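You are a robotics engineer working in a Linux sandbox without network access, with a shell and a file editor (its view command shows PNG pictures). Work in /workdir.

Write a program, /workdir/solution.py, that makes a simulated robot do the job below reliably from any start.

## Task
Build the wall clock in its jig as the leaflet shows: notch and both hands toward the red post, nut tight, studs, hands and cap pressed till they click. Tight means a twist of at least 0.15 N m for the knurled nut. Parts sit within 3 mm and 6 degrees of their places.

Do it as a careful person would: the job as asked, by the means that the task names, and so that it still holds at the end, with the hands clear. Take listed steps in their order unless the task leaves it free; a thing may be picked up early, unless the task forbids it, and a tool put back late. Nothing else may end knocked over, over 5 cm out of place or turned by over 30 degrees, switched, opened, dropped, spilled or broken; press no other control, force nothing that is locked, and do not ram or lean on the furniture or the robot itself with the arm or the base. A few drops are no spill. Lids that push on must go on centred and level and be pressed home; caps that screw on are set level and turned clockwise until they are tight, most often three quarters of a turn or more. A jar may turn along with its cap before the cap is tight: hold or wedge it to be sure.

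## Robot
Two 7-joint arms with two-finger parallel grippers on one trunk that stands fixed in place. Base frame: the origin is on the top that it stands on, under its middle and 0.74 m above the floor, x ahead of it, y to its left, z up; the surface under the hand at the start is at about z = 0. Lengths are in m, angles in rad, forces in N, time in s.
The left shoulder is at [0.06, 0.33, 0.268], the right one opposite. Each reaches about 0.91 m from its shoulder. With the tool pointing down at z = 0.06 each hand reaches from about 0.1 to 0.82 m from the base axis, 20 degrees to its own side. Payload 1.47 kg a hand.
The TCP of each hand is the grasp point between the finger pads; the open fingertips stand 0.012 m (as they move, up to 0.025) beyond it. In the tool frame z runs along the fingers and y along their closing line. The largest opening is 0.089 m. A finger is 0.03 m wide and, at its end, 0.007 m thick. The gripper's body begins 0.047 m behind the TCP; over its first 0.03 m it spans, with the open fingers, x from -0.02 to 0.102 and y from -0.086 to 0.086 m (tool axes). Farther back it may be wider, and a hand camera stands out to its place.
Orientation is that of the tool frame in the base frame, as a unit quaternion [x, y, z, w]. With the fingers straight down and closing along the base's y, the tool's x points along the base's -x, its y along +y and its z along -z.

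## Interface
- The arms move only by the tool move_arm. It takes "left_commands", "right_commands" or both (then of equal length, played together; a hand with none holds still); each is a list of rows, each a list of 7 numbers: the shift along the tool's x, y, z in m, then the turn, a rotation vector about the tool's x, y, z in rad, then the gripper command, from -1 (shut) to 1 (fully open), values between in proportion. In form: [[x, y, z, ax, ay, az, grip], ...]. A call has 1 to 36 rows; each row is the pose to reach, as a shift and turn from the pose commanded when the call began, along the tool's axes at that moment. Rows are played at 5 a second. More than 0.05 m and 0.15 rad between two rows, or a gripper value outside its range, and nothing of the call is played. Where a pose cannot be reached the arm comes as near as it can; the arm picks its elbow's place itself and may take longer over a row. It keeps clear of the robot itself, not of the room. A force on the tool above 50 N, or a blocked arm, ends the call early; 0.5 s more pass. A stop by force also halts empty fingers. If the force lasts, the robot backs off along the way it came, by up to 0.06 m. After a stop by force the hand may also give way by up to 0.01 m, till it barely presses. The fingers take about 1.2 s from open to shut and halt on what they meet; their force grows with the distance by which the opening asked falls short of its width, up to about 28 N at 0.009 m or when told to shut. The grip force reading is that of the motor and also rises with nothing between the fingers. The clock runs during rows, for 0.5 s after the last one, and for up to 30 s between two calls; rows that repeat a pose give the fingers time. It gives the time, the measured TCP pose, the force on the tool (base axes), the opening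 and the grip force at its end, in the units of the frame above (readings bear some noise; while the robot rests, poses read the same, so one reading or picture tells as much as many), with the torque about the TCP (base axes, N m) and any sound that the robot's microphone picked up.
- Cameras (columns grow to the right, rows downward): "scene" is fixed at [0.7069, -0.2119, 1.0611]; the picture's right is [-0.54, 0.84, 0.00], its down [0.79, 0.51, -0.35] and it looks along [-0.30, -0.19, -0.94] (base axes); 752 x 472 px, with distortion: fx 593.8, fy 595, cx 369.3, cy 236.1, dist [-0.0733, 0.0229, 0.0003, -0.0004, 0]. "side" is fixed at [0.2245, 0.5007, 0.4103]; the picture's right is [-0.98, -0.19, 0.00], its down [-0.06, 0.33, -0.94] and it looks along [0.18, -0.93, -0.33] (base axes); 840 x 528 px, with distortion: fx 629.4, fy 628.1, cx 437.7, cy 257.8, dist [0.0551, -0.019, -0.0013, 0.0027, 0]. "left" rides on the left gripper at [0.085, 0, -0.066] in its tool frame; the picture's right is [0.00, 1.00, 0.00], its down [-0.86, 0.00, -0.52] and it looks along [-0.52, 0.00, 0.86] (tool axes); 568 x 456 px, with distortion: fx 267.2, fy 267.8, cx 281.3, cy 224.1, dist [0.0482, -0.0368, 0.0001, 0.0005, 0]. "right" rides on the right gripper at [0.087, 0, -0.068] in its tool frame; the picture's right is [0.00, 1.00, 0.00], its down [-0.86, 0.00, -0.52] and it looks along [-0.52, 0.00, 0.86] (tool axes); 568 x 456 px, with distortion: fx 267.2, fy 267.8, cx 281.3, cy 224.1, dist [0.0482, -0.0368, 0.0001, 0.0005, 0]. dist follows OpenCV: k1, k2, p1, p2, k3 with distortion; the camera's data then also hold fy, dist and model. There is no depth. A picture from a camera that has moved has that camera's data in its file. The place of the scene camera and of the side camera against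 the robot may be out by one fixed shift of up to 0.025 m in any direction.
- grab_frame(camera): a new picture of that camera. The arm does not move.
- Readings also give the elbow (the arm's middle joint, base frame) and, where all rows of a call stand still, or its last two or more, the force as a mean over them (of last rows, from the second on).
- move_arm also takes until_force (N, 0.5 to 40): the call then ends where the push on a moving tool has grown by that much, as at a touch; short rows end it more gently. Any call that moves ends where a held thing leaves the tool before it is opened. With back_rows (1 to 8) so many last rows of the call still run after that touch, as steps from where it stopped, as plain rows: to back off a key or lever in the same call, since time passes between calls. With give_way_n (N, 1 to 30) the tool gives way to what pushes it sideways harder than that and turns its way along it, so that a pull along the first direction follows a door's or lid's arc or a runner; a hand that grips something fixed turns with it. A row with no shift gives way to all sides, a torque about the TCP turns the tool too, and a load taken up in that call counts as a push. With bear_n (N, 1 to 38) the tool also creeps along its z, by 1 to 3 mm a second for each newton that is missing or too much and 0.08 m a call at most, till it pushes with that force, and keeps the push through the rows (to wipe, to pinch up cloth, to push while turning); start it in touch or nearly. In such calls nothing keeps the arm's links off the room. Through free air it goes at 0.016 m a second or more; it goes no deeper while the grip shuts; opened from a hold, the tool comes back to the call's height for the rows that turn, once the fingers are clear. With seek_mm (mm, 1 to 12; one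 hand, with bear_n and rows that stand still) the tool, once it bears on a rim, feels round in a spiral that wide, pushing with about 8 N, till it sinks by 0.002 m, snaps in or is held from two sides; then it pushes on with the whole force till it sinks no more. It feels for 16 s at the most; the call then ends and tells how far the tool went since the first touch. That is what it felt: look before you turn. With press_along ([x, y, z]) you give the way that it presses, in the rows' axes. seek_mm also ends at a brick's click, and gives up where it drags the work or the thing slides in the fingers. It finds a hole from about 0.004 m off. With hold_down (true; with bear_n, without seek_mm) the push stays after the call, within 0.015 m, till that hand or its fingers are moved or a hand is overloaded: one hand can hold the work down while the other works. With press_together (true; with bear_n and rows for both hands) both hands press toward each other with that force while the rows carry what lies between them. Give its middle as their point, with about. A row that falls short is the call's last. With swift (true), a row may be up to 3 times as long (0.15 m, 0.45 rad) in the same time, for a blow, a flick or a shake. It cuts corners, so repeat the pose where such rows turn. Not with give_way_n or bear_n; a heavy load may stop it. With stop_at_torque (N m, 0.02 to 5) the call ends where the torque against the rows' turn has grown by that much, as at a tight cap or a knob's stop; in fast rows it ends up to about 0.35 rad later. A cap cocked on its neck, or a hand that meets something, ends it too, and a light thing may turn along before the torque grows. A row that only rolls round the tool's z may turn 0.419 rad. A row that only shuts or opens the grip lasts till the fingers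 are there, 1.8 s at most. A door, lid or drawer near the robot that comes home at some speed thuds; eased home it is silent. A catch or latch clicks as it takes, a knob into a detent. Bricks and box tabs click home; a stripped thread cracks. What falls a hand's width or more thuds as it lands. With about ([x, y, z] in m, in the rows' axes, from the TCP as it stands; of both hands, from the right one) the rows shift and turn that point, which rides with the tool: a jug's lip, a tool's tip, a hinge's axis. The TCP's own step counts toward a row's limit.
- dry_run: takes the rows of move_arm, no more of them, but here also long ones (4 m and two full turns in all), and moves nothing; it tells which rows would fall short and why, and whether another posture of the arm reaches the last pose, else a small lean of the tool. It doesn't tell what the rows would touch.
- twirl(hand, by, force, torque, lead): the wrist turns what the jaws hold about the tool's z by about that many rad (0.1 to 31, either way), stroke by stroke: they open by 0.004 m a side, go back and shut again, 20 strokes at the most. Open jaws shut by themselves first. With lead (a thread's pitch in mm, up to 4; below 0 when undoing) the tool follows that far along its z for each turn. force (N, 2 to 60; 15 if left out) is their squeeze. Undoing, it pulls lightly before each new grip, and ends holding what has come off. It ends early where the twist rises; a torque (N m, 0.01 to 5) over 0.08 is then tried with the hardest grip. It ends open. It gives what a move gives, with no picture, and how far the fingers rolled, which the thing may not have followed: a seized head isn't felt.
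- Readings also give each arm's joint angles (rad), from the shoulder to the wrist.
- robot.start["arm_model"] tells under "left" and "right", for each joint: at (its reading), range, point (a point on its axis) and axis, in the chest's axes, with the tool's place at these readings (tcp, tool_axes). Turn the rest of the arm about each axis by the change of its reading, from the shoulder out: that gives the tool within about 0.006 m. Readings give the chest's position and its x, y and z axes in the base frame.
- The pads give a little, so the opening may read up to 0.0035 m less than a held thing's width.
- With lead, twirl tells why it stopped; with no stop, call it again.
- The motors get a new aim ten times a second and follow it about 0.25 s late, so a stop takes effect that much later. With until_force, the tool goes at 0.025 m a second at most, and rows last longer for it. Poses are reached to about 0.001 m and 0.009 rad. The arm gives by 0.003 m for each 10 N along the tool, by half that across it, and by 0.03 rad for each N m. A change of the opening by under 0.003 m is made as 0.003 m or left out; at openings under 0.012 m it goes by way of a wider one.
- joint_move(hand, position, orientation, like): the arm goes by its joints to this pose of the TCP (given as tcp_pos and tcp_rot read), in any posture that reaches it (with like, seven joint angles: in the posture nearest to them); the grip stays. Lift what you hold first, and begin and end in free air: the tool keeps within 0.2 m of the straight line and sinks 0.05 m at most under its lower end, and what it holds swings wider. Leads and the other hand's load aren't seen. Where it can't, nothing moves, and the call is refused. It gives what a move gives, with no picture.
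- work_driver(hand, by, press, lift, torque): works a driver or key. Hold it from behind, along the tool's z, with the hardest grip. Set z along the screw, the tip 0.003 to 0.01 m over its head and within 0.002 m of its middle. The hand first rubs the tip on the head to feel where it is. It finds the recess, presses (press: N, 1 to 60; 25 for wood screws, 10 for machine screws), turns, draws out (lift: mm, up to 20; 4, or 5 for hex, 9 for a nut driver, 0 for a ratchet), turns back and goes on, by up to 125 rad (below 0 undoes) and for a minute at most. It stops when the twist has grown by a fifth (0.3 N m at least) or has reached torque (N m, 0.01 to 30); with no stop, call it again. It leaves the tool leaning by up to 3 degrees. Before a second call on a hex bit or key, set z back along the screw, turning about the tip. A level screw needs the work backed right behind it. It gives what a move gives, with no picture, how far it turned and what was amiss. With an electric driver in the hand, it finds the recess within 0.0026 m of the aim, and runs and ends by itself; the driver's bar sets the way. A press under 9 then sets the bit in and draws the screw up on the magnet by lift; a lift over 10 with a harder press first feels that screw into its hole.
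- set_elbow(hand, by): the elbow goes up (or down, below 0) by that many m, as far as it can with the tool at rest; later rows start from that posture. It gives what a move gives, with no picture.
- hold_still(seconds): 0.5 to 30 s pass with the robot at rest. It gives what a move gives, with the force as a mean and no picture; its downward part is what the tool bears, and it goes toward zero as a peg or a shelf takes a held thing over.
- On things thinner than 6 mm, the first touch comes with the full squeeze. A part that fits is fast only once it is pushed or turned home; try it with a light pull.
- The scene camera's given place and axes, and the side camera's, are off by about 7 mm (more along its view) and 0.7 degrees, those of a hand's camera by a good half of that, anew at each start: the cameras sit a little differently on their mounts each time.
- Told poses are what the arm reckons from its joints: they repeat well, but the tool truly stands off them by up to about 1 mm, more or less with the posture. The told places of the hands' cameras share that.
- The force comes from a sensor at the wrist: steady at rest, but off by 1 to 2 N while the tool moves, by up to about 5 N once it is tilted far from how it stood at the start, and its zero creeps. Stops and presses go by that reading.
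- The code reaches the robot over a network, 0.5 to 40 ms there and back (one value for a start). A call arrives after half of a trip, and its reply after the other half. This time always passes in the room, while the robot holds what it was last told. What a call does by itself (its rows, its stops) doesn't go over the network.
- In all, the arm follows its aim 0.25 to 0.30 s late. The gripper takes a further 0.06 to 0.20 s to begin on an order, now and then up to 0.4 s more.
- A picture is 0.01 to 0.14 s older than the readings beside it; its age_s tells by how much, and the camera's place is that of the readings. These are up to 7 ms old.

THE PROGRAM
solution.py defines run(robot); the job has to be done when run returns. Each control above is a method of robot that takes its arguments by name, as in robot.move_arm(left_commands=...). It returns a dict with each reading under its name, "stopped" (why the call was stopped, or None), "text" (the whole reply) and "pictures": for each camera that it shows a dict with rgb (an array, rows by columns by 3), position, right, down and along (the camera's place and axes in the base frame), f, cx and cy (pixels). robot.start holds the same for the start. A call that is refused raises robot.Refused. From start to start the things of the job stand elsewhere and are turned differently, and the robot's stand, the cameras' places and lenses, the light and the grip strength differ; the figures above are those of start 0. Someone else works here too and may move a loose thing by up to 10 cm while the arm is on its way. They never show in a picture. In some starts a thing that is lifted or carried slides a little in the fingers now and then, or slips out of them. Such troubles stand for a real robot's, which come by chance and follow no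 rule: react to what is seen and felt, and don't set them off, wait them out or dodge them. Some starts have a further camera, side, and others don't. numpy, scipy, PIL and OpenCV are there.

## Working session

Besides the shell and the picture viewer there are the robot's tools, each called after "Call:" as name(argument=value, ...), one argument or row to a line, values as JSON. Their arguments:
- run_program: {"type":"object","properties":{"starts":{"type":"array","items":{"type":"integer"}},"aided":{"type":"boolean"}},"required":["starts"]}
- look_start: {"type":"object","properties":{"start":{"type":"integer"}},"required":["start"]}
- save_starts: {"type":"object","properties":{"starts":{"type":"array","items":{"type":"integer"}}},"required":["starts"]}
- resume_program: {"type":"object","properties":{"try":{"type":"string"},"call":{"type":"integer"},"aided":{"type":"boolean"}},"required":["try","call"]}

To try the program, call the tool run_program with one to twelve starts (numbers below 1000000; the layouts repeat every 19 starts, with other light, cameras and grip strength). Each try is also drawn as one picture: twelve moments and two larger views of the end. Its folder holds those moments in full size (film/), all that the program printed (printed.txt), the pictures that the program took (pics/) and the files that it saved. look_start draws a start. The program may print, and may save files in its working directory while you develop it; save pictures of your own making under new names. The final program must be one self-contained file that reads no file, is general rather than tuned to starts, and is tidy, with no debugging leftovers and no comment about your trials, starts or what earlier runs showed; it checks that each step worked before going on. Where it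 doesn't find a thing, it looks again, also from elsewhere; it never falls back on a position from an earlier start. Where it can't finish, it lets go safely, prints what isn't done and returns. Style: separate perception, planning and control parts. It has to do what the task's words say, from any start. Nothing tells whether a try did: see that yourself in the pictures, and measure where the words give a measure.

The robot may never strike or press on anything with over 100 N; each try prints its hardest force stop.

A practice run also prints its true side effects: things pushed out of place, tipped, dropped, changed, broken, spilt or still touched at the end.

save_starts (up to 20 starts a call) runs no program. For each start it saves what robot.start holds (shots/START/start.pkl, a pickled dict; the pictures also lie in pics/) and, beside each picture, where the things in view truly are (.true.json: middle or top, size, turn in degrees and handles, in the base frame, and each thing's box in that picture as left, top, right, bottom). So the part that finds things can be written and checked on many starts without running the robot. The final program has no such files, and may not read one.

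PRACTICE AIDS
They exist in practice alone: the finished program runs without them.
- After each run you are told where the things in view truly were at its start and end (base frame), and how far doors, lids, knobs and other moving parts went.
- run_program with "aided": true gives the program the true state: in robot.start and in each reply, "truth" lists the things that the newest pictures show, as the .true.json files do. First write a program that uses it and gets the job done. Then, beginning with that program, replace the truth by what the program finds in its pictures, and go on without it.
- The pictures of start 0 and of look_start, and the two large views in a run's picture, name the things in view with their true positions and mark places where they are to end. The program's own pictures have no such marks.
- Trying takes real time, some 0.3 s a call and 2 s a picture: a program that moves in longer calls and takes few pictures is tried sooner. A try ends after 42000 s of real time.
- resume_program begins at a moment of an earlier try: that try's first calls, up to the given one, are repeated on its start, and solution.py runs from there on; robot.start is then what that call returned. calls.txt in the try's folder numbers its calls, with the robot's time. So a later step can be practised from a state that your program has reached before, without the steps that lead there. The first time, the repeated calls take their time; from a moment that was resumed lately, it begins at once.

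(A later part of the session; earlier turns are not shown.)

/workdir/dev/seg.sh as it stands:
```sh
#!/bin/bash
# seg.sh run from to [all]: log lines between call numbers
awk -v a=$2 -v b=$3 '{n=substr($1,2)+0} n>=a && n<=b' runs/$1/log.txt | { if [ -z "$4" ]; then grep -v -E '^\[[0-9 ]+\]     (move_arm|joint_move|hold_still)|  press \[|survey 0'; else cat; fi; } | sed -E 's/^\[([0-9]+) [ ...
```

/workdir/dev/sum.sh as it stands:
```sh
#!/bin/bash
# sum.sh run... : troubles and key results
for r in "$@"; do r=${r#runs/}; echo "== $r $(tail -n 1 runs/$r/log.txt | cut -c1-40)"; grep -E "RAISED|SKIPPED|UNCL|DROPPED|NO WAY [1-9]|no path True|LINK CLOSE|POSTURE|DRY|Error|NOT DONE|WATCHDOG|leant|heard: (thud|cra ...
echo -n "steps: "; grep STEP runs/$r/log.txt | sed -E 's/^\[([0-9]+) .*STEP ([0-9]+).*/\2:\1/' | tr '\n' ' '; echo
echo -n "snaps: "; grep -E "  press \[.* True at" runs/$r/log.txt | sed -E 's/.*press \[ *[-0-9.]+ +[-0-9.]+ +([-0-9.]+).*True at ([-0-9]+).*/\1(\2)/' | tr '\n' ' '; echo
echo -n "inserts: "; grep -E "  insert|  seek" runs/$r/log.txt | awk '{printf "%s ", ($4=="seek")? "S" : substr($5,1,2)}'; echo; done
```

```bash
cd /workdir && cat src/50_job.py
```

```text
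# ======================================================================================================================
# The job
# ======================================================================================================================

def find_jig(arms, pictures):
    """A first guess at the jig's pose. Where it doesn't show, the hands go up, turn and look again."""
    for attempt in range(5):
        found = []
        for camera, picture in pictures.items():
            view = View(picture, tool=arms[camera].pose if camera in arms else None)
            score, pose = search([view], JIG_MARKS, (-0.1, -0.85), (0.9, 0.85), np.arange(36) * np.pi / 18)[0]
            found.append((score + 0.2 * (camera in arms and score > 0.6), pose, view))
        score, pose, view = max(found, key=lambda result: result[0])
        log('jig', score, pose[:2, 3], np.degrees(yaw_of(pose)))  #DBG
        if score > 0.6:
            return search([view], JIG_MARKS, (-0.02, -0.02), (0.02, 0.02), np.radians(np.arange(-9, 10)), pose, 0.002)[0][1]
        for arm in arms.values():
            outward = np.sign(arm.kinematics.shoulder[1])
            arm.move(turned(shifted(arm.aim, 0.03 * Z), arm.aim[:3, 3], 0.6 * outward * Z), until_force=8)
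            arm.wait()
        pictures = {camera: arms["left"].picture(camera) for camera in pictures}
    raise Trouble("the jig was not found")


def park(idle, working, bench):
    """Takes the idle arm out of the way and enters it on the bench's map."""
    shoulder = idle.kinematics.shoulder
    centres, radii = working.kinematics.balls(working.posture, gripper_balls(FULL_OPENING)[-12:])
    bench.other_arm = [Ball(centre, radius + 0.02) for centre, radius in zip(centres[0], radii)]
    bench.other_arm.append(Box.spanning(bench.jig, (0.41, -2, 0), (1, 2, 2)))  # the jig's turn is not yet well known
    poses = [hand_down(shoulder * (1, 1, 0) + 0.21 * heading(yaw) + 0.55 * Z, yaw + np.pi + turn)
             for yaw in np.radians(np.arange(-90, 91, 10)) for turn in (-0.8, 0.0, 0.8)]
    gaps = np.array([np.linalg.norm(pose[:3, 3] - place(bench.jig, (0, -0.25, 0.3))) for pose in poses])
    Rig(idle, bench).go([[pose] for pose in poses], 0.02, 3 * np.maximum(0.65 - gaps, 0))
    centres, radii = idle.kinematics.balls(idle.posture, np.array([(0, 0, z, 0.11) for z in (-0.05, -0.15, -0.25)]))
    bench.other_arm = [Ball(*ball) for ball in zip(centres[0], radii)] + [Column(shoulder, 0.1, 0, 0.37)]
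    working.reply = idle.reply


class Job:
    """The steps of the leaflet. Each raises Trouble if it has not worked, and may then be tried again."""

    HOVER = SHAFT_TIP + 0.022  # height of a part's underside while it is lined up with the shaft
    TIGHT = 0.22  # N m
    ATTEMPTS = 6

    def __init__(self, robot):
        self.robot = robot
        self.arm = self.bench = self.rig = self.scout = None
        self.entry = None  # the hole into which the level hand has last set a stud
        self.faults = []

    def steps(self):
        return [("finding the jig and the parts", self.get_bearings),
                ("making room", self.make_room),
                ("measuring the shaft", lambda: self.scout.sight_shaft(MOVEMENT_TOP + 0.003)),
                ("the hanger", lambda: self.mount_flat(HANGER)),
                ("the rubber washer", lambda: self.mount_flat(RUBBER)),
                ("the clock face", self.mount_face),
                ("the brass washer", lambda: self.mount_flat(BRASS)),
                ("putting the nut on", lambda: self.lay_on(NUT)),
                ("tightening the nut", self.tighten_nut),
                *[(f"hour stud {number}", partial(self.mount_stud, number)) for number in range(1, 5)],
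                ("the hour hand", lambda: self.mount_hand(HOUR)),
                ("the minute hand", lambda: self.mount_hand(MINUTE)),
                ("the cap", self.mount_cap)]

    # Preparing

    def get_bearings(self):
        """Finds the jig, picks the arm that works, calibrates its camera and finds the other things."""
        if self.arm is None:
            arms = {side: Arm(self.robot, side) for side in ("left", "right")}
            self.bench = bench = Bench(find_jig(arms, self.robot.start["pictures"]))
            self.arm, idle = sorted(arms.values(), key=lambda arm: np.linalg.norm(arm.kinematics.shoulder - bench.jig[:3, 3]))
            self.rig = Rig(self.arm, bench)
            self.scout = Scout(self.rig)
            _watch_over(self)  #DBG
            park(idle, self.arm, bench)
            self.arm.set_opening(0.03)
        self.scout.take_stock(self.scout.calibrate())

    def make_room(self):
        """Moves the loose parts away that the hand would run into, or that the mounted face would cover."""
        bench = self.bench
        pinch = self.choose_pinch()
        passes = [(tool, Pinch.OPENING) for tool in pinch.chain(bench.face, bench.face_seat)]
        passes += [(grasp.tool, grasp.width + grasp.gap) for part, pose in bench.waiting.items()
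                   for grasp in part_grasps(part, pose, bench.things(part))[:2]]
        bench.reserve(passes)
        tries = {}
        for _ in range(30):
            items = [item for item in bench.loose if bench.in_the_way(item) and tries.get(item, 0) < 6]
            if not items:
                return
            item = min(items, key=lambda item: tries.get(item, 0))
            tries[item] = tries.get(item, 0) + 1
            try:
                if self.still_there(item) and bench.in_the_way(item):
                    self.lay_aside(item)
            except Trouble as trouble:
                log('TROUBLE making room', trouble)  #DBG
                self.recover()

    def choose_pinch(self):
        """The best way to take the face to the jig. If there is none, the face is first turned on its stand."""
        rig, bench = self.rig, self.bench

        def rate(chains):
            return rig.rate(chains, 0.002, Pinch.OPENING, bench.room() + bench.things(bench.face) + bench.other_arm)[0]

        pinches = [Pinch(angle, side) for angle in np.radians(np.arange(20, 341, 5)) for side in (1, -1)]
        pinches = [pinches[index] for index in np.flatnonzero(np.isfinite(rate([pinch.ending(bench.face_seat) for pinch in pinches])))]
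        for _ in range(4):
            self.scout.measure_face()
            chains = [pinch.chain(bench.face, bench.face_seat) for pinch in pinches]
            costs = rate(chains)
            if np.isfinite(costs).any():
                costs += [2.0 * bench.crowding(chain, Pinch.OPENING) for chain in chains]
                log('pinch', np.degrees(pinches[np.argmin(costs)].angle), pinches[np.argmin(costs)].side, np.sort(costs)[:5])  #DBG
                return pinches[np.argmin(costs)]
            turns = np.radians([20, -20, 30, -30, 40, -40, 55, -55, 75, -75, 110, -110, 150, -150])
            counts = np.array([np.isfinite(rate([pinch.chain(bench.face @ flat_pose(0, 0, turn), bench.face_seat)
                                                 for pinch in pinches])).sum() for turn in turns])
            log('turn', counts)  #DBG
            if not counts.any():
                break
            self.turn_face([np.clip(turns[index], -1, 1) for index in np.argsort(np.abs(turns) - counts) if counts[index]])
        raise Trouble("the arm cannot take the face by its rim")

    def turn_face(self, angles):
        """Turns the face on its stand, with a finger in its notch, by one of these angles; earlier ones are preferred."""
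        arm, face = self.arm, self.bench.face
        arm.set_opening(0.05)
        ways = list(itertools.product(angles, (1, -1), (0, np.pi), (0.0, 0.3, -0.3)))
        chains = [[notch_hook(face, share * angle, height, *way) for share, height in ((0, 0.02), (0.5, 0.007), (1, 0.007))]
                  for angle, *way in ways]
        bias = np.array([0.3 * angles.index(angle) + 8 * abs(lean) for angle, _, _, lean in ways])
        angle, *way = ways[self.rig.reach(chains, "the notch of the face", margin=0.002, bias=bias)]
        arm.move(notch_hook(face, 0, 0.004, *way), until_force=5)
        if arm.move(notch_hook(face, 0, -0.007, *way), stride=0.002, until_force=3):
            arm.play([notch_hook(face, share * angle, -0.007, *way) for share in np.linspace(0, 1, 18)[1:]])
        arm.shift(0.035 * Z)

    # Loose parts

    def still_there(self, item):
        """Measures a loose part; if it has gone, finds it again and tells that it had."""
        if self.scout.confirm(item):
            return True
        self.scout.look_for(item.body, item.centre)
        return False

    def take_item(self, item, grasps, margin, bias=0.0):
        """Takes a loose part in the best of the grasps and tells whether the arm could reach any."""
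        rig, bench = self.rig, self.bench
        approached = rig.approach(grasps, item, margin, bias)
        if approached is None:
            return False
        index, views = approached
        pose, mismatch = relocate_item(views, item, rig.screens() + bench.neighbours(item)) or (item.pose, 0.0)
        log('relocate', mm((pose - item.pose)[:3, 3]), np.degrees(turn_of(pose @ inverse(item.pose))), mismatch)  #DBG
        _tell(rig, item.body, pose)  #DBG
        if mismatch > 1.5 * MISMATCH_LIMIT:
            raise Trouble(f"the {item.body.name} has moved")
        try:
            rig.take(grasps[index].following(item.pose, pose), item.body, pose)
        finally:
            if rig.has_taken:
                bench.loose.remove(item)
        return True

    def lay_aside(self, item):
        """Puts a loose part down at an open spot, in the way in which it has to be taken to be mounted."""
        rig, bench = self.rig, self.bench
        solids = bench.obstacles(item) + self.arm.planner.no_hand_zone
        grasps = [grasp for gap in (0.008, 0.004, 0.002) for grasp in shifting_grasps(item, bench.level_under(item), gap, solids)]
        if not self.take_item(item, grasps, 0.0, 0.6 * righting_costs(grasps, item.body, item.pose)):
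            raise Trouble(f"the fingers cannot get at a {item.body.name}")
        self.put_away()

    def put_away(self):
        """Sets what the hand holds down at an open spot, turned toward the way in which it can be mounted."""
        rig, bench, thing, held = self.rig, self.bench, self.rig.load.thing, self.rig.load.held
        rig.rise(0.06)
        spots = bench.free_spots(rig.load_pose[:3, 3], self.arm.kinematics.shoulder)[:40:4]
        ways = setting_down(thing, held)
        options = [(flat_pose(*spot[:2], yaw) @ tool, rank + 0.1 * order) for order, spot in enumerate(spots) for yaw in ALL_ROUND[::2]
                   for rank, (_, tool) in enumerate(ways)]
        tools, bias = map(np.array, zip(*options))
        if isinstance(thing, Body):
            later = rig.rate([regrasp(thing, tool @ held).chain() for tool in tools], 0.0, thing.width + 0.011)[0]
            bench.loose.append(Item(thing, rig.set_down(tools, bias=np.minimum(later, 12) + bias)))
        else:
            pose = rig.set_down(tools, bias=bias)
            rig.rise(0.06)
            self.scout.look_for(thing, pose[:3, 3])

    def fetch(self, body):
        """Gets a loose part into the hand, in a grasp in which it can be mounted."""
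        bench = self.bench
        for _ in range(5):
            if not any(item.body is body for item in bench.loose):
                self.scout.look_for(body)
            item = max((item for item in bench.loose if item.body is body), key=bench.readiness)
            item.attempts += 1
            if not self.still_there(item):
                continue
            if self.take_item(item, mounting_grasps(item, bench.level_under(item)), 0.002):
                self.rig.rise(0.06)
                return
            self.lay_aside(item)
        raise Trouble(f"no {body.name} could be taken")

    # Parts that go on the shaft

    def take_part(self, part):
        """Gets a flat part into the hand, and tells whether it can be mounted in that grasp."""
        rig, bench = self.rig, self.bench
        if part not in bench.waiting:
            self.scout.look_for(part)
        guess = bench.waiting[part]
        astray = bool(np.abs(guess - bench.board @ flat_pose(*part.slot, RIDGE_TOP))[:3, 3].max() > 0.003)
        grasps = part_grasps(part, guess, bench.obstacles(part), astray)
        later = np.array([min(rig.rate(self.shaft_chains(part, inverse(grasp.tool) @ guess)[::3], 0.0, grasp.width)[0]) for grasp in grasps])
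        costs = np.minimum(later, 20 + righting_costs(grasps, part, guess) if astray else np.inf)
        approached = rig.approach(grasps, part, -0.001, costs)
        if approached is None:
            raise Trouble(f"the arm found no way to the {part.name}")
        index, views = approached
        spreads = (0.003, 0.003, 0.001, 1e-6, 1e-6, 0.04 if part.blade else 1e-6)
        pose, support = fit_outline(views, part_outline(part, guess[2, 2] < 0), guess, (), spreads, 7)
        log('part', part.name, mm(place(inverse(guess), pose[:3, 3])), np.degrees(yaw_of(inverse(guess) @ pose)), support, 'lean', np.degrees(np.arccos(-grasps[index].tool[2, 2])), 'cost', grasps[index].cost, later[index])  #DBG
        _tell(rig, part, pose)  #DBG
        if support < (0.4 if astray else 0.5):
            rig.rise(guess[2, 3] + 0.08)
            self.scout.track(part)
            raise Trouble(f"the {part.name} has moved")
        if bench.dial is None:
            self.scout.align_scene_camera()
        try:
            rig.take(grasps[index].following(guess, pose), part, pose, squeeze=0.0185 if part is RUBBER else 0.0)
        finally:
            if rig.has_taken:
                del bench.waiting[part]
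        rig.rise(max(0.07, guess[2, 3] + 0.045))
        return np.isfinite(later[index])

    def shaft_chains(self, part, held):
        """The ways for the tool to bring a part, held like this, down over the shaft."""
        return [[self.bench.shaft @ flat_pose(0, 0, turn, z) @ inverse(held) for z in (self.HOVER, SHAFT_TIP + 0.008)]
                for turn in ([0.0] if part.blade else ALL_ROUND)]

    def thread(self, part):
        """Lowers the part in the hand over the shaft, and gives the wrist's reading from before it touched."""
        rig, bench = self.rig, self.bench
        turn = ALL_ROUND[rig.reach(self.shaft_chains(part, rig.load.held), "the shaft", margin=0.002)]
        rig.view('held'); _tell(rig, part, rig.load_pose)  #DBG
        search = HoleSearch(shaft_barriers(part.hole, part.seat), (0.0005, 0.0005, 0.0), 0.0012 if part is CAP else 0.0025)
        self.arm.wait(0.5)
        unloaded = self.arm.wrench
        rig.insert(bench.shaft @ flat_pose(0, 0, turn, part.seat), search, SHAFT_TIP + 0.003, doubt=0.0013 * (part is not HANGER))
        return unloaded

    def aim_hand(self):
        """Turns the clock hand in the fingers about the shaft until it is seen to point straight; tells whether it does."""
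        rig, arm = self.rig, self.arm
< truncated lines 270-288 >
...nd():
                self.arm.press(unloaded, 0.0035)
            self.rig.release(0.012 if part is NUT else 0.006)
            self.bench.stack.append(part)

    def check_on_shaft(self, part):
        """Makes sure by sight that a part lies on its seat, and tells by how much it is turned there."""
        self.rig.rise(SHAFT_TIP + 0.015)
        error, support = self.scout.measure_seated(part)
        seen = support > 0.3 and np.linalg.norm(error[:2, 3]) < 0.003
        if not seen and not self.has_clicked:
            self.write_off(part)
        return yaw_of(error) if seen else 0.0

    def write_off(self, part):
        """A part that is not on the shaft after all has to be searched for."""
        self.bench.stack.remove(part)
        self.rig.dropped = BODIES.get(part, part), self.bench.shaft[:3, 3]
        raise Trouble(f"the {part.name} does not lie on its seat")

    def mount_flat(self, part):
        self.lay_on(part)
        if abs(self.straighten(part, np.radians(2.5))) > SKEW_LIMIT:
            raise Trouble(f"the {part.name} does not point to the red post")

    def straighten(self, part, wanted):
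        """Turns a part that lies loose on the shaft toward the red post, and tells by how much it is still off."""
        for _ in range(3):
            error = self.check_on_shaft(part)
            if abs(error) < wanted:
                return error
            self.turn_on_shaft(part, error)
        return self.check_on_shaft(part)

    def turn_on_shaft(self, part, error):
        """Takes hold of a part that lies askew on its seat, and turns it straight."""
        rig, arm, seat = self.rig, self.arm, self.bench.seat(part)
        hub = make_pose((part.grips[0], 0, max(part.tips, 0.0) + 0.002))
        ways = [[seat @ flat_pose(0, 0, turn) @ hub @ fingers_at(np.zeros(3), yaw) for turn in (error, 0.0)] for yaw in (0, np.pi)]
        arm.set_opening(2 * part.radius + 0.008)
        askew, straight = ways[rig.reach([[shifted(way[0], 0.05 * Z)] for way in ways], f"the {part.name}")]
        arm.settle(shifted(askew, 0.025 * Z), 0.005 * Z, 0.0004)
        arm.touch(-0.025 * Z, stride=0.002)
        arm.set_opening(0)
        arm.move(shifted(straight, (arm.aim - askew)[2, 3] * Z), swing=0.05, about=place(inverse(askew), seat[:3, 3]), stop_at_torque=0.15)
        arm.set_opening(2 * part.radius + 0.006)

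    def mount_face(self):
        if self.bench.dial is None:
            self.lay_face()
        self.check_face()

    def lay_face(self):
        """Takes the face off its stand by the rim and lowers it over the shaft and the red post."""
        rig, arm, bench = self.rig, self.arm, self.bench
        pinch = self.choose_pinch()
        self.scout.align_scene_camera()
        face, seat = bench.face, bench.face_seat
        arm.set_opening(Pinch.OPENING)
        chain = pinch.chain(face, seat)
        rig.reach([chain], "the rim of the face", margin=0.002, solids=bench.obstacles(face))
        arm.move(pinch.scoop(face, 0), stride=0.003, until_force=4)
        if np.linalg.norm((arm.pose - pinch.scoop(face, 0))[:3, 3]) > 0.005:
            arm.move(chain[0])
            raise Trouble("the fingers ran into the rim of the face")
        arm.play([pinch.scoop(face, share) for share in np.linspace(0, 1, 13)[1:]])
        arm.set_opening(0)
        arm.wait(0.5)
        if not 0.002 < arm.opening < 0.008:
            arm.set_opening(Pinch.OPENING)
            arm.play([pinch.scoop(face, share) for share in np.linspace(1, 0, 13)[1:]])
            arm.move(chain[0])
            raise Trouble("the fingers missed the rim of the face")
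        arm.lost_load = False
        rig.load = Load(FACE, inverse(pinch.tool(np.eye(4))) @ make_pose(-FACE_THICKNESS * Z), arm.opening, arm.pose)
        arm.move(chain[3], stride=0.012, swing=0.04)
        rig.check_load()
        arm.move(chain[5], stride=0.02, swing=0.06, about=rig.load.held[:3, 3])
        rig.check_load()
        self.scout.sight_held_face()
        barriers = shaft_barriers(FACE.hole, FACE.seat) + [(RED_POST_TOP + 0.001, RED_POST[0], NOTCH_HALF_WIDTH - RED_POST_RADIUS)]
        rig.insert(seat, HoleSearch(barriers, (0.0008, 0.0008, 0.007), 0.0115), SHAFT_TIP + 0.004, force=1.5, tries=16)
        rig.release()
        arm.move(arm.aim @ make_pose(-0.026 * Z), stride=0.005)
        arm.shift(0.07 * Z)
        bench.face, bench.reserved, bench.dial = None, [], shifted(seat, FACE_THICKNESS * Z)

    def check_face(self):
        bench = self.bench
        dial, support = self.scout.measure_dial(self.rig.look_twice(bench.jig[:3, 3] + 0.11 * Z, 0.18, (1.3, 1.1), name='dial'))
        _tell(self.rig, 'face', dial)  #DBG
        error = inverse(shifted(bench.face_seat, FACE_THICKNESS * Z)) @ dial
        if support < 0.5 or np.linalg.norm(error[:3, 3]) > 0.0035 or np.linalg.norm(turn_of(error)) > 0.05:
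            raise Trouble("the face does not lie on its seat")
        bench.dial = flat_pose(*dial[:2, 3], yaw_of(dial), bench.dial[2, 3])

    def straddle_nut(self):
        """Brings the open fingers round the nut, just above the face; twirling lets the hand drift."""
        arm, point = self.arm, self.bench.shaft[:3, 3] + (self.bench.dial[2, 3] + 0.003) * Z
        if arm.opening < NUT_BODY.width + 0.008:
            arm.set_opening(NUT_BODY.width + 0.012)
        tool = fingers_at(point, yaw_of(arm.pose))
        if np.linalg.norm((arm.pose - tool)[:3, 3]) > 0.01:
            tools = [fingers_at(point, yaw) for yaw in ALL_ROUND]
            tool = tools[self.rig.reach([[shifted(tool, 0.04 * Z), shifted(tool, 0.002 * Z)] for tool in tools], "the nut", margin=0.001)]
        arm.move(tool, until_force=5)

    def tighten_nut(self):
        """Runs the nut down until the twist rises, and tries it once more with the wrist."""
        arm = self.arm
        self.lay_on(NUT)
        for _ in range(12):
            self.straddle_nut()
            arm.call("twirl", None, hand=arm.side, by=9, torque=self.TIGHT)
            if arm.reply["stopped"] and "twist" in arm.reply["stopped"]:
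                arm.set_opening(0)
                arm.wait(0.5)
                gripped, before = abs(arm.opening - NUT_BODY.width) < 0.004, arm.pose
                stopped = arm.play(arm.line(arm.aim @ make_pose(turn=0.25 * Z), swing=0.015), stop_at_torque=0.19)["stopped"]
                log('nut check', gripped, stopped, np.degrees(turn_of(inverse(before) @ arm.pose)), arm.reading('wrist_torque'))  #DBG
                arm.set_opening(NUT_BODY.width + 0.01)
                if gripped and stopped:
                    self.check_on_shaft(NUT)
                    self.check_face()
                    return
        self.check_on_shaft(NUT)
        raise Trouble("the nut did not get tight")

    def mount_hand(self, part):
        """A hand is pressed home while the fingers keep it straight; if it slides in them, it is pressed from above."""
        self.lay_on(part)
        if not self.has_clicked:
            self.straighten(part, np.radians(1.5))
            self.press_on_shaft(part, 0.008)
        if abs(self.check_on_shaft(part)) > SKEW_LIMIT:
            self.faults.append(f"the {part.name} does not point to the red post")

    def mount_cap(self):
        self.lay_on(CAP)
        self.press_on_shaft(CAP, 0.0)
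        self.check_on_shaft(CAP)

    def press_on_shaft(self, part, opening):
        self.rig.rise(SHAFT_TIP + 0.015)
        top = self.bench.shaft[:3, 3] + (part.seat + part.height + 0.001) * Z
        tools = [hand_down(top + fingertip(opening) * Z, yaw) for yaw in yaw_of(self.arm.aim) + ALL_ROUND]
        if not self.click(f"the {part.name}", tools, opening, top):
            self.write_off(part)

    @property
    def has_clicked(self):
        """Whether a click has been heard since the latest part was taken."""
        return self.arm.snaps > self.rig.snaps_at_take

    def click(self, name, tools, opening, point, share=0.0):
        """Presses a part until it clicks, unless it has clicked on its way in. Tells whether the fingers met it."""
        for more in (1.0, 1.2, 1.35):
            if not self.has_clicked and not self.rig.press_home(tools, opening, point, more * share):
                return False
        if not self.has_clicked:
            self.faults.append(f"{name} did not click")
            log('UNCLICKED', name)  #DBG
        return True

    # Studs. They lie on their sides, so a level hand sets them in; it reaches only some holes, and a hand
    # from above takes them on from there.

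    def mount_stud(self, count):
        """Gets the studs in the face up to this count."""
        bench = self.bench
        if len(bench.studs) < count:
            self.enter_stud()
        else:
            self.check_stud()
        if bench.studs[-1] == self.entry and count < 4:
            self.move_stud()
        self.press_stud(bench.studs[-1])
        self.rig.view('pressed'); _tell(self.rig, STUD_BODY, bench.hole(bench.studs[-1]))  #DBG

    def enter_stud(self):
        """Sets a loose stud into the open hole that a level hand reaches best."""
        rig, bench = self.rig, self.bench
        self.fetch(STUD_BODY)
        held = rig.load.held
        rig.load.held = held @ flat_pose(0, 0, np.pi * (held[2, 0] > 0))
        rig.view('held'); _tell(rig, STUD_BODY, rig.load_pose)  #DBG
        ways = list(itertools.product(bench.open_holes, np.radians(np.arange(-60, 61, 12))))
        chains = [[bench.hole(*way) @ make_pose((back, 0, height)) @ inverse(rig.load.held)
                   for back, height in ((0.03, 0.022), (0, 0.02), (0, 0.004))] for way in ways]
        self.entry, turn = ways[rig.reach(chains, "a hole for a stud", margin=0.001)]
        dial, support = self.scout.measure_dial([rig.view('aim')])
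        _tell(rig, STUD_BODY, rig.load_pose)  #DBG
        shift = place(dial, STUD_HOLES[self.entry]) - bench.hole(self.entry)[:3, 3] if support > 0.5 else np.zeros(3)
        self.arm.move(shifted(bench.hole(self.entry, turn), 0.017 * Z) @ inverse(rig.load.held))
        self.set_stud(self.entry, shifted(bench.hole(self.entry, turn), shift), 0.0006)

    def press_stud(self, index):
        """The studs lie beyond the posts that bear the face, so one finger holds the face down while the other presses."""
        height, span = STUD_BODY.height + 0.0008, FULL_OPENING + FINGER_THICKNESS
        top = self.bench.hole(index) @ make_pose(height * Z)
        chords = [top @ flat_pose(0, 0, skew) @ make_pose(turn=-height / span * Y) for skew in (-0.44, 0.44)]
        tools = [chord @ hand_down((-FULL_OPENING / 2 - 0.001, 0, fingertip(FULL_OPENING)), side * np.pi / 2)
                 for chord in chords for side in (1, -1)]
        if not self.click(f"the stud at {3 * (4 - index)} o'clock", tools, FULL_OPENING, top[:3, 3], 0.52):
            raise Trouble("the fingers did not meet the stud")

    def set_stud(self, index, seat, spread):
        search = HoleSearch([(seat[2, 3] + STUD_PIN, 0.0, 0.0008)], (spread, spread, 0.0))
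        self.rig.insert(seat, search, seat[2, 3] + STUD_PIN + 0.003, doubt=STUD_PIN)
        self.rig.release()
        self.bench.studs.append(index)
        self.arm.shift(0.03 * Z)
        self.check_stud()

    def check_stud(self):
        """Makes sure by sight that the latest stud stands in its hole; if not, it has to be searched for."""
        bench = self.bench
        if not self.scout.sees_stud(bench.studs[-1]):
            self.rig.dropped = STUD_BODY, bench.hole(bench.studs.pop())[:3, 3]
            raise Trouble("a stud did not stay in its hole")

    def move_stud(self):
        """Takes the latest stud from above out of its hole and sets it into another."""
        rig, arm, bench = self.rig, self.arm, self.bench
        source, target = bench.studs[-1], bench.open_holes[0]
        pose, way = shifted(bench.hole(source), 0.001 * Z), (bench.hole(target) - bench.hole(source))[:3, 3]
        grasps = [Grasp(fingers_at(pose[:3, 3] + 0.002 * Z, yaw), STUD_BODY.width, 0.012, spare=None) for yaw in ALL_ROUND + yaw_of(pose)]
        arm.set_opening(grasps[0].width + grasps[0].gap)
        chains = [[grasp.back(0.04), shifted(grasp.back(0.045), way), shifted(grasp.back(0.001), way)] for grasp in grasps]
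        grasp = grasps[rig.reach(chains, "a stud in the face", margin=0.001)]
        rig.view('station'); _tell(rig, STUD_BODY, pose)  #DBG
        try:
            rig.take(grasp, STUD_BODY, pose)
        finally:
            if rig.has_taken:
                bench.studs.pop()
        rig.rise(SHAFT_TIP + 0.016)
        arm.shift(way)
        rig.check_load()
        self.set_stud(target, shifted(pose, way - 0.001 * Z), 0.0004)

    # The whole

    def recover(self):
        """After a step has failed: puts down what the hand holds, and lifts the hand clear."""
        rig = self.rig
        if rig is None:
            return
        rig.rise(SHAFT_TIP + 0.025)
        if rig.dropped is not None:
            (thing, point), rig.dropped = rig.dropped, None
            log('DROPPED', thing.name, 'at', mm(place(inverse(self.bench.jig), point)))  #DBG
            self.arm.wait(2); self.arm.set_opening(0.03); rig.look_twice(point * (1, 1, 0) + 0.04 * Z, 0.24, (1.35, 1.1), name='dropped'); _tell(rig, thing, make_pose(point))  #DBG
            self.scout.missing += [thing] * isinstance(thing, Body)
            if thing is not FACE:
                self.scout.look_for(thing, point)
        if rig.load is not None and isinstance(rig.load.thing, Body):
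            self.put_away()
        elif rig.load is not None:
            part, pose = rig.load.thing, rig.set_down([rig.load.origin])
            if part is not FACE:
                self.bench.waiting[part] = pose
        rig.rise(SHAFT_TIP + 0.025)

    def build(self):
        """Does the steps in turn, and tells what is not done."""
        steps = self.steps()
        for number, (name, step) in enumerate(steps):
            if number < _LOG.get('from', 0): continue  #DBG
            _save(self, number, name)  #DBG
            for attempt in range(1, self.ATTEMPTS + 1):
                try:
                    step()
                    break
                except Exception as trouble:  # whatever went wrong, the hand has to let go safely
                    log('TROUBLE', name, trouble, '' if isinstance(trouble, Trouble) else traceback.format_exc())  #DBG
                    if _LOG.get('strict'): raise  #DBG
                    with suppress(Trouble, self.robot.Refused):
                        self.recover()
                    if attempt == 5 and number > 0 and name != 'the clock face': log('SKIPPED', name); print('SKIPPED', name, trouble); break  #DBG
                    if attempt == self.ATTEMPTS:
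                        return self.faults + [f"{name}: {trouble}"] + [later for later, _ in steps[number + 1:]]
        self.rig.rise(0.2)
        return self.faults


def run(robot):
    for shortfall in Job(robot).build():
        print("Not done:", shortfall)
```

Call:
run_program(
  starts=[31,4],
  aided=true,
)

```text
start 31: the program ran to its end; ended at 1615 s after 1050 calls; force stops 0; side effects: none; picture: runs/039_start31/film.png
truly, at the start (base frame, m): steel hanger middle [0.26, -0.146, 0.023], turned 45.0 degrees; rubber washer middle [0.389, -0.276, 0.024], turned 135.0 degrees; poured clock face middle [0.674, -0.614, 0.043], turned 169.0 degrees; brass washer middle [0.352, -0.239, 0.023], turned 135.0 degrees; knurled nut middle [0.297, -0.383, 0.005], turned -118.0 degrees; hour stud middle [0.185, -0.069, 0.006], turned 63.0 degrees; hour stud middle [0.176, -0.108, 0.006], turned 161.0 degrees; hour stud middle [0.261, -0.361, 0.006], turned -6.0 degrees; hour stud middle [0.451, -0.279, 0.006], turned -154.0 degrees; short hour hand middle [0.33, -0.297, 0.026], turned 45.0 degrees; long minute hand middle [0.245, -0.212, 0.026], turned 45.0 degrees; white cap middle [0.292, -0.111, 0.02], turned -104.0 degrees; leaflet middle [0.325, -0.64, 0.133], turned 132.0 degrees; clock movement middle [0.499, -0.392, 0.075], turned 135.0 degrees; parts board middle [0.315, -0.209, 0.011], turned 135.0 degrees
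truly, at the end (base frame, m): steel hanger middle [0.483, -0.407, 0.062], turned 133.0 degrees; rubber washer middle [0.499, -0.392, 0.064], turned 107.0 degrees; poured clock face middle [0.499, -0.392, 0.068], turned 135.0 degrees; brass washer middle [0.499, -0.392, 0.072], turned 99.0 degrees; knurled nut middle [0.498, -0.392, 0.078], turned 94.0 degrees; hour stud middle [0.556, -0.336, 0.074], turned 87.0 degrees; hour stud middle [0.443, -0.335, 0.074], turned 94.0 degrees; hour stud middle [0.555, -0.449, 0.074], turned 89.0 degrees; hour stud middle [0.442, -0.448, 0.074], turned 80.0 degrees; short hour hand middle [0.487, -0.403, 0.089], turned 135.0 degrees; long minute hand middle [0.479, -0.41, 0.096], turned 134.0 degrees; white cap middle [0.498, -0.392, 0.106], turned -37.0 degrees; clock movement middle [0.498, -0.392, 0.075], turned 135.0 degrees; parts board middle [0.312, -0.211, 0.011], turned 138.0 degrees; leaflet middle [0.325, -0.64, 0.133], turned 132.0 degrees; drying stand middle [0.674, -0.614, 0.02], turned 169.0 degrees

start 4: the program ran to its end; ended at 1383 s after 866 calls; force stops 0; side effects: none; picture: runs/039_start4/film.png
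truly, at the start (base frame, m): steel hanger middle [0.252, 0.154, 0.023], turned 135.0 degrees; rubber washer middle [0.382, 0.283, 0.024], turned -135.0 degrees; poured clock face middle [0.603, 0.543, 0.043], turned -120.0 degrees; brass washer middle [0.345, 0.246, 0.023], turned -135.0 degrees; knurled nut middle [0.569, 0.292, 0.011], turned 152.0 degrees; hour stud middle [0.209, 0.096, 0.006], turned 74.0 degrees; hour stud middle [0.56, 0.366, 0.016], turned -178.0 degrees; hour stud middle [0.075, 0.138, 0.006], turned -109.0 degrees; hour stud middle [0.203, 0.412, 0.006], turned -74.0 degrees; short hour hand middle [0.403, 0.224, 0.026], turned 135.0 degrees; long minute hand middle [0.318, 0.139, 0.026], turned 135.0 degrees; white cap middle [0.47, 0.197, 0.006], turned -157.0 degrees; clock movement middle [0.498, 0.393, 0.075], turned -135.0 degrees; parts board middle [0.315, 0.209, 0.011], turned -135.0 degrees
truly, at the end (base frame, m): steel hanger middle [0.513, 0.378, 0.062], turned -136.0 degrees; rubber washer middle [0.498, 0.393, 0.064], turned -140.0 degrees; poured clock face middle [0.498, 0.393, 0.068], turned -135.0 degrees; brass washer middle [0.498, 0.393, 0.072], turned -108.0 degrees; knurled nut middle [0.498, 0.392, 0.078], turned 128.0 degrees; hour stud middle [0.441, 0.337, 0.074], turned -96.0 degrees; hour stud middle [0.442, 0.45, 0.074], turned 75.0 degrees; hour stud middle [0.555, 0.45, 0.074], turned -104.0 degrees; hour stud middle [0.554, 0.336, 0.074], turned 75.0 degrees; short hour hand middle [0.509, 0.381, 0.089], turned -136.0 degrees; long minute hand middle [0.516, 0.374, 0.096], turned -135.0 degrees; white cap middle [0.498, 0.392, 0.106], turned -141.0 degrees; clock movement middle [0.498, 0.392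, 0.075], turned -135.0 degrees; drying stand middle [0.603, 0.543, 0.02], turned -120.0 degrees; parts board middle [0.315, 0.209, 0.011], turned -135.0 degrees; leaflet middle [0.694, 0.184, 0.133], turned -146.0 degrees
```

```bash
cd /workdir && bash dev/sum.sh 039_start31 039_start4; grep -h TROUBLE runs/039_start*/log.txt | cut -c1-160; cat src/60_debug.py; sed -n 268,292p src/50_job.py
```

```text
== 039_start31 [1049 1615 1945] END
83 RAISED the fingers missed the stud
102 RAISED the fingers met something above the stud
153 LINK CLOSE 3.53 solid 5 ball 2 [ 0.73 -0.471 0.017 2.909 0.012 0.703 1.522]
312 POSTURE differs 0.436 [-0.579 0.005 0.436 2.274 0.009 0.855 2.203]
430 POSTURE differs 0.335 [-0.204 -0.01 0.082 2.375 0.85 0.415 1.038]
786 RAISED the minute hand has moved
993 RAISED no cap could be taken
1018 POSTURE differs 0.462 [ 0.325 0.003 -0.466 2.272 0.003 0.864 1.161]
1043 POSTURE differs 0.466 [ 0.283 -0.01 -0.468 2.21 0.272 1.004 1.232]
steps: 0:0 1:51 2:130 3:136 4:168 5:198 6:253 7:283 8:319 9:346 10:429 11:518 12:604 13:669 14:711 15:834 
snaps: 21.(16) 21.6(-6) 28.(10) 35.4(-6) 13.1(0) 21.4(-5) 17.7(2) 
inserts: ha ru cl cl cl cl br nu st S st S st S st S st S st S st S ho mi S ca 
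== 039_start4 [865 1383 1740] END
561 POSTURE differs 0.354 [ 0.075 -0.01 0.387 2.443 -0.159 0.733 -1.95 ]
791 POSTURE differs 0.277 [ 0.138 0.012 -0.284 2.26 0.012 0.867 2.204]
steps: 0:0 1:51 2:124 3:130 4:165 5:196 6:232 7:265 8:298 9:325 10:443 11:560 12:648 13:733 14:774 15:813 
snaps: 25.8(10) 22.(14) 33.3(8) 21.4(-10) 17.7(0) 13.8(7) 16.4(-2) 
inserts: ha ru cl br nu st S st S st S st S st S st S st S ho mi ca S 
[83 135 111] TROUBLE making room the fingers missed the stud
[102 160 135] TROUBLE making room the fingers met something above the stud
[786 1292 1658] TROUBLE the minute hand the minute hand has moved 
[993 1549 1886] TROUBLE the cap no cap could be taken 
def _snap(rig, name):  #DBG
    a = rig.arm; r = a.grabbed; cam = next(iter(r['pictures'])); _LOG['truth'] = r.get('truth')  #DBG
    ld = rig.load  #DBG
    pickle.dump({'pic': dict(r['pictures'][cam]), 'tool': a.pose if cam == a.side else None, 'tool_': a.pose, 'w': a.opening, 'truth': r.get('truth'), 'q': a.posture, 'mount': rig.mount if cam == a.side else np.eye(4), 'jig': rig.bench.jig, 'shaft': rig.bench.shaft, 'load': ld and (ld.thing.name, ld.held)}, open('%04d_%s.pkl' % (_LOG['calls'], name), 'wb'))  #DBG
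_NAMES = {'hanger': ('steel hanger', (.021, 0, .001)), 'rubber washer': ('rubber washer', (0, 0, .0015)), 'brass washer': ('brass washer', (0, 0, .001)), 'nut': ('knurled nut', (0, 0, .0045)), 'hour hand': ('short hour hand', (.018, 0, .0035)), 'minute hand': ('long minute hand', (.028, 0, .0035)), 'cap': ('white cap', (0, 0, .0055)), 'stud': ('hour stud', (0, 0, .002)), 'face': ('poured clock face', (0, 0, -.003)), 'clock face': ('poured clock face', (0, 0, .003))}  #DBG
def _tell(rig, thing, pose):  #DBG
    name, off = _NAMES[getattr(thing, 'name', thing)]; c = place(pose, off)  #DBG
    ts = [t for t in _LOG.get('truth') or [] if t['name'] == name]  #DBG
    if not ts: return log('    TRUTH', name, 'not shown') if _LOG.get('truth') is not None else None  #DBG
    t = min(ts, key=lambda t: np.linalg.norm(t['centre'] - c)); d = np.array(t['centre']) - c  #DBG
    log('    TRUTH', name, 'minus expected: tool', mm(d @ rig.arm.pose[:3, :3]).round(1), 'jig', mm(d @ rig.bench.jig[:3, :3]).round(1), 'yaw', round(np.degrees(wrap(np.radians(t['yaw'] + 90) - yaw_of(pose)))), 'tilt', t['tilt'], round(np.degrees(np.arccos(np.clip(pose[2, 2], -1, 1)))), t['foot_top_z'])  #DBG
def _watch_over(job):  #DBG
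    def hook(a):  #DBG
        if a is not job.arm: return  #DBG
        c, r = a.kinematics.balls(a.posture, np.zeros((0, 4))); b = job.bench; s = b.room() + b.things()  #DBG
        g = np.array([x.distance(c[0]) - r for x in s]); i, j = np.unravel_index(g.argmin(), g.shape)  #DBG
        if g.min() < 0.004: log('LINK CLOSE', mm(g.min()), 'solid', i, 'ball', j, a.posture)  #DBG
    def peek(name):  #DBG
        job.arm.picture('scene' if job.rig.load and job.rig.load.thing is FACE else None); _snap(job.rig, name)  #DBG
        if job.rig.load: _tell(job.rig, job.rig.load.thing, job.rig.load_pose)  #DBG
    _LOG['hook'] = hook; _LOG['peek'] = peek  #DBG
def _save(job, number, name):  #DBG
    log('STEP', number, name)  #DBG
    names = {id(v): k for k, v in globals().items() if isinstance(v, (Part, Body)) or (isinstance(v, type) and v.__module__ == Job.__module__)}  #DBG
    names[id(job.robot)] = 'robot'  #DBG
    class P(pickle.Pickler):  #DBG
        def persistent_id(s, o): return names.get(id(o))  #DBG
    if job.arm is None: return  #DBG
    reply = job.arm.reply; job.arm.grabbed = None; job.arm.reply = {k: v for k, v in reply.items() if k != 'pictures'}  #DBG
    with open('state_%02d.pk' % number, 'wb') as f: P(f).dump((job, number, _LOG['calls']))  #DBG
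def _restore(robot, path):  #DBG
    class U(pickle.Unpickler):  #DBG
        def persistent_load(s, k): return robot if k == 'robot' else globals()[k]  #DBG
    job, _LOG['from'], _LOG['calls'] = U(open(path, 'rb')).load(); _watch_over(job); job.arm.planner = Planner(job.arm.kinematics); job.bench.__dict__.setdefault('surprises', [])  #DBG
    job.__dict__.setdefault('faults', []); job.rig.__dict__.setdefault('misses', [])  #DBG
    return job  #DBG
def run(robot):  #DBG
    _watch(3600)  #DBG
    try:  #DBG
        job = _restore(robot, RESUME) if 'RESUME' in globals() else Job(robot)  #DBG
        for shortfall in job.build(): print('Not done:', shortfall); log('NOT DONE', shortfall)  #DBG
        log('END'); job.arm.picture('scene'); _snap(job.rig, 'end')  #DBG
    except BaseException: log(traceback.format_exc()); print('EXC')  #DBG
        """Turns the clock hand in the fingers about the shaft until it is seen to point straight; tells whether it does."""
        rig, arm = self.rig, self.arm
        for _ in range(3):
            if not self.scout.sight_held_hand():
                return False
            skew = yaw_of(inverse(self.bench.shaft) @ rig.load_pose)
            if abs(skew) < np.radians(1.5):
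                return True
            arm.move(turned(arm.aim, rig.load_pose[:3, 3], -skew * Z), swing=0.04, rest=1)
        return False

    def lay_on(self, part):
        """Brings a part onto the shaft, unless it is there already."""
        if part not in self.bench.stack:
            if part in BODIES:
                self.fetch(BODIES[part])
            elif not self.take_part(part):
                self.put_away()
                raise Trouble(f"the {part.name} had to be turned first")
            unloaded = self.thread(part)
            if part in (HOUR, MINUTE) and self.aim_hand():
                self.arm.press(unloaded, 0.0035)
            self.rig.release(0.012 if part is NUT else 0.006)
            self.bench.stack.append(part)
```

View /workdir/runs/039_start31/film.png

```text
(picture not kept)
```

```bash
cd /workdir && W=190 bash dev/seg.sh 039_start31 700 1000 | head -120
```

```text
711 shaft [ 0.73 -0.53 -0.68] 0.814 2
711 seated hour hand [-0.32 0.05 0.34] [-0. 0.640 -0.196] 0.922
711 TRUTH short hour hand tool [ 2.3 -0.4 -0.1] jig [-1.9 1.3 -0.5] yaw 0 tilt 0 0 [0.085, 0.093]
711 STEP 14 the minute hand
720 part minute hand [-2.43 -1.05 -0.19] 0.587 0.392 lean 0.0 cost 1.205e-08 0.094
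720 TRUTH long minute hand tool [-2.6 -6.4 -0.7] jig [6.4 2.6 0.7] yaw 2 tilt 0 0 [0.022, 0.029]
764 board [152.27 44.54 -0. ] 0.228
780 match [0.84 0.24 0.19 0.19 0.17]
783 no path False
783 no path False
783 no path False
786 match [0.82 0.26 0.24 0.23 0.17]
786 fits [0.94, 0.66]
786 stray minute hand [ 56.76 -277.09 23.61] [-0.005 0.013 0.999] 0.935
786 TRUTH long minute hand tool [2.3 1.2 0.3] jig [-0.7 2.4 -0.8] yaw -1 tilt 0 1 [0.022, 0.029]
786 RAISED the minute hand has moved
786 TROUBLE the minute hand the minute hand has moved 
795 part minute hand [-0.2 0.01 1.83] -0.072 0.953 lean 0.0 cost 3.717e-16 0.250
795 TRUTH long minute hand tool [-2.2 0.6 1.3] jig [-0.7 2.1 -1.3] yaw 0 tilt 0 0 [0.022, 0.029]
797 take: touched False short 0.32
799 held [ 0.36 0.15 24.57] 14.0
802 refused it found no way there; nothing moved [-1.182 -0.702 1.241 2.672 -2.288 -0.937 0.103] [-0.661 -0.348 0.620 2.471 -1.140 -0.037 1.155]
804 refused it found no way there; nothing moved [-0.89 -0.504 0.909 2.569 -1.738 -0.459 0.648] [-0.661 -0.348 0.620 2.471 -1.140 -0.037 1.155]
805 refused it found no way there; nothing moved [-0.89 -0.504 0.909 2.569 -1.738 -0.459 0.648] [-0.775 -0.426 0.764 2.520 -1.439 -0.248 0.901]
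812 TRUTH long minute hand tool [-1. -0.6 1.5] jig [-1. 0.6 -1.4] yaw 0 tilt 0 0 [0.126, 0.133]
816 insert minute hand offset [0.11 0.05] 0.07 stop 99.43 True
817 seek [-1.72 -0.24] 95.23
819 in hand minute hand [-0.027 -0.383 -0.740] [0.34 0.33 0.28 0.27 0.85 0.85 0.4 0.3 0.34 0.36 0.36]
819 TRUTH long minute hand tool [-1. -0.9 0.9] jig [-1. 0.9 -0.9] yaw -1 tilt 0 0 [0.094, 0.102]
834 seated minute hand [-0.91 0.2 1.46] [-0. 0.499 -0.807] 0.782
834 TRUTH long minute hand tool [-1.6 -2.2 0.9] jig [-2.7 0.6 -0.5] yaw -1 tilt 0 0 [0.093, 0.1]
834 STEP 15 the cap
843 inspect cap 3 [-8.37 -5.06 0.08] [ 0.955 -0.294 -0. ] 0.199
843 TRUTH white cap tool [ 0.1 -0.3 0.6] jig [-0.1 -0.3 -0.6] yaw -174 tilt 0 90 [0.014, 0.025]
851 relocate [-0.2 0.36 -0.01] [-0. -0. -2.274] 0.18
851 TRUTH white cap tool [ 0.3 -0.2 0.5] jig [-0.2 0. -0.6] yaw 8 tilt 0 90 [0.014, 0.025]
854 take: touched True short -1.29
857 held [ 0.54 0.29 23.42] 12.9
877 inspect cap 3 [ -2.59 6.25 -13.38] [ 0.974 0.224 -0. ] 0.393
877 TRUTH white cap tool [-14.8 -18.7 7.5] jig [ -3.7 -24.8 -0.5] yaw 96 tilt 88 90 [-0.003, 0.015]
888 found cap [337.62 -25.92 5.27] [0. 0. 1.] 0.046
888 missing []
897 inspect cap 3 [-0.74 -0.06 1.57] [ 0.263 -0.964 -0. ] 0.09
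897 TRUTH white cap tool [-0.2 1. 1. ] jig [-0.8 0.8 -0.8] yaw -176 tilt 88 90 [-0.003, 0.015]
906 inspect cap 3 [-0.41 0.17 0.07] [ 0.229 -0.973 -0. ] 0.139
906 TRUTH white cap tool [ 1.2 -1.2 0.4] jig [-1. 1.2 -0.9] yaw -174 tilt 88 90 [-0.003, 0.015]
914 relocate [0.42 0.25 0.07] [ 0. 0. -0.880] 0.154
914 TRUTH white cap tool [ 0.9 -1.1 0.7] jig [-0.5 1.2 -1. ] yaw -173 tilt 88 90 [-0.003, 0.015]
918 take: touched True short -1.56
921 held [ 0.31 0.16 23.18] 12.9
942 inspect cap 3 [ -2.11 1.57 -13.57] [-0.106 -0.994 -0. ] 0.346
942 TRUTH white cap tool [-12.8 7.7 6.6] jig [ -2.1 -16.2 -0.5] yaw 130 tilt 88 90 [-0.003, 0.015]
953 found cap [328.95 -24.4 6.53] [ 0.726 0.687 -0. ] 0.073
953 missing []
962 inspect cap 3 [-0.46 0.22 0.26] [0.817 0.575 0. ] 0.13
962 TRUTH white cap tool [1.7 0.3 0.1] jig [-1.2 0.9 -0.8] yaw 179 tilt 88 90 [-0.003, 0.015]
971 inspect cap 3 [-0.21 -0.75 -0.1 ] [0.812 0.582 0. ] 0.13
971 TRUTH white cap tool [ 1.9 0.9 -0.1] jig [-1.9 0.6 -0.7] yaw 178 tilt 88 90 [-0.003, 0.015]
979 relocate [1.1 1.15 0.1 ] [ 0. -0. -0.250] 0.199
979 TRUTH white cap tool [0.6 0.5 0.6] jig [-0.3 0.6 -0.8] yaw 179 tilt 88 90 [-0.003, 0.015]
981 take: touched True short -1.27
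984 held [ 0.92 0.43 22.95] 12.9
993 RAISED no cap could be taken
993 TROUBLE the cap no cap could be taken 
1000 inspect cap 2 [ 5.7 1.01 -15.34] [ 0. -0. 1.] 0.0
1000 TRUTH white cap tool [ 0.4 0.1 -0.9] jig [-0. 0.5 0.8] yaw 99 tilt 0 0 [0.0, 0.011]
```

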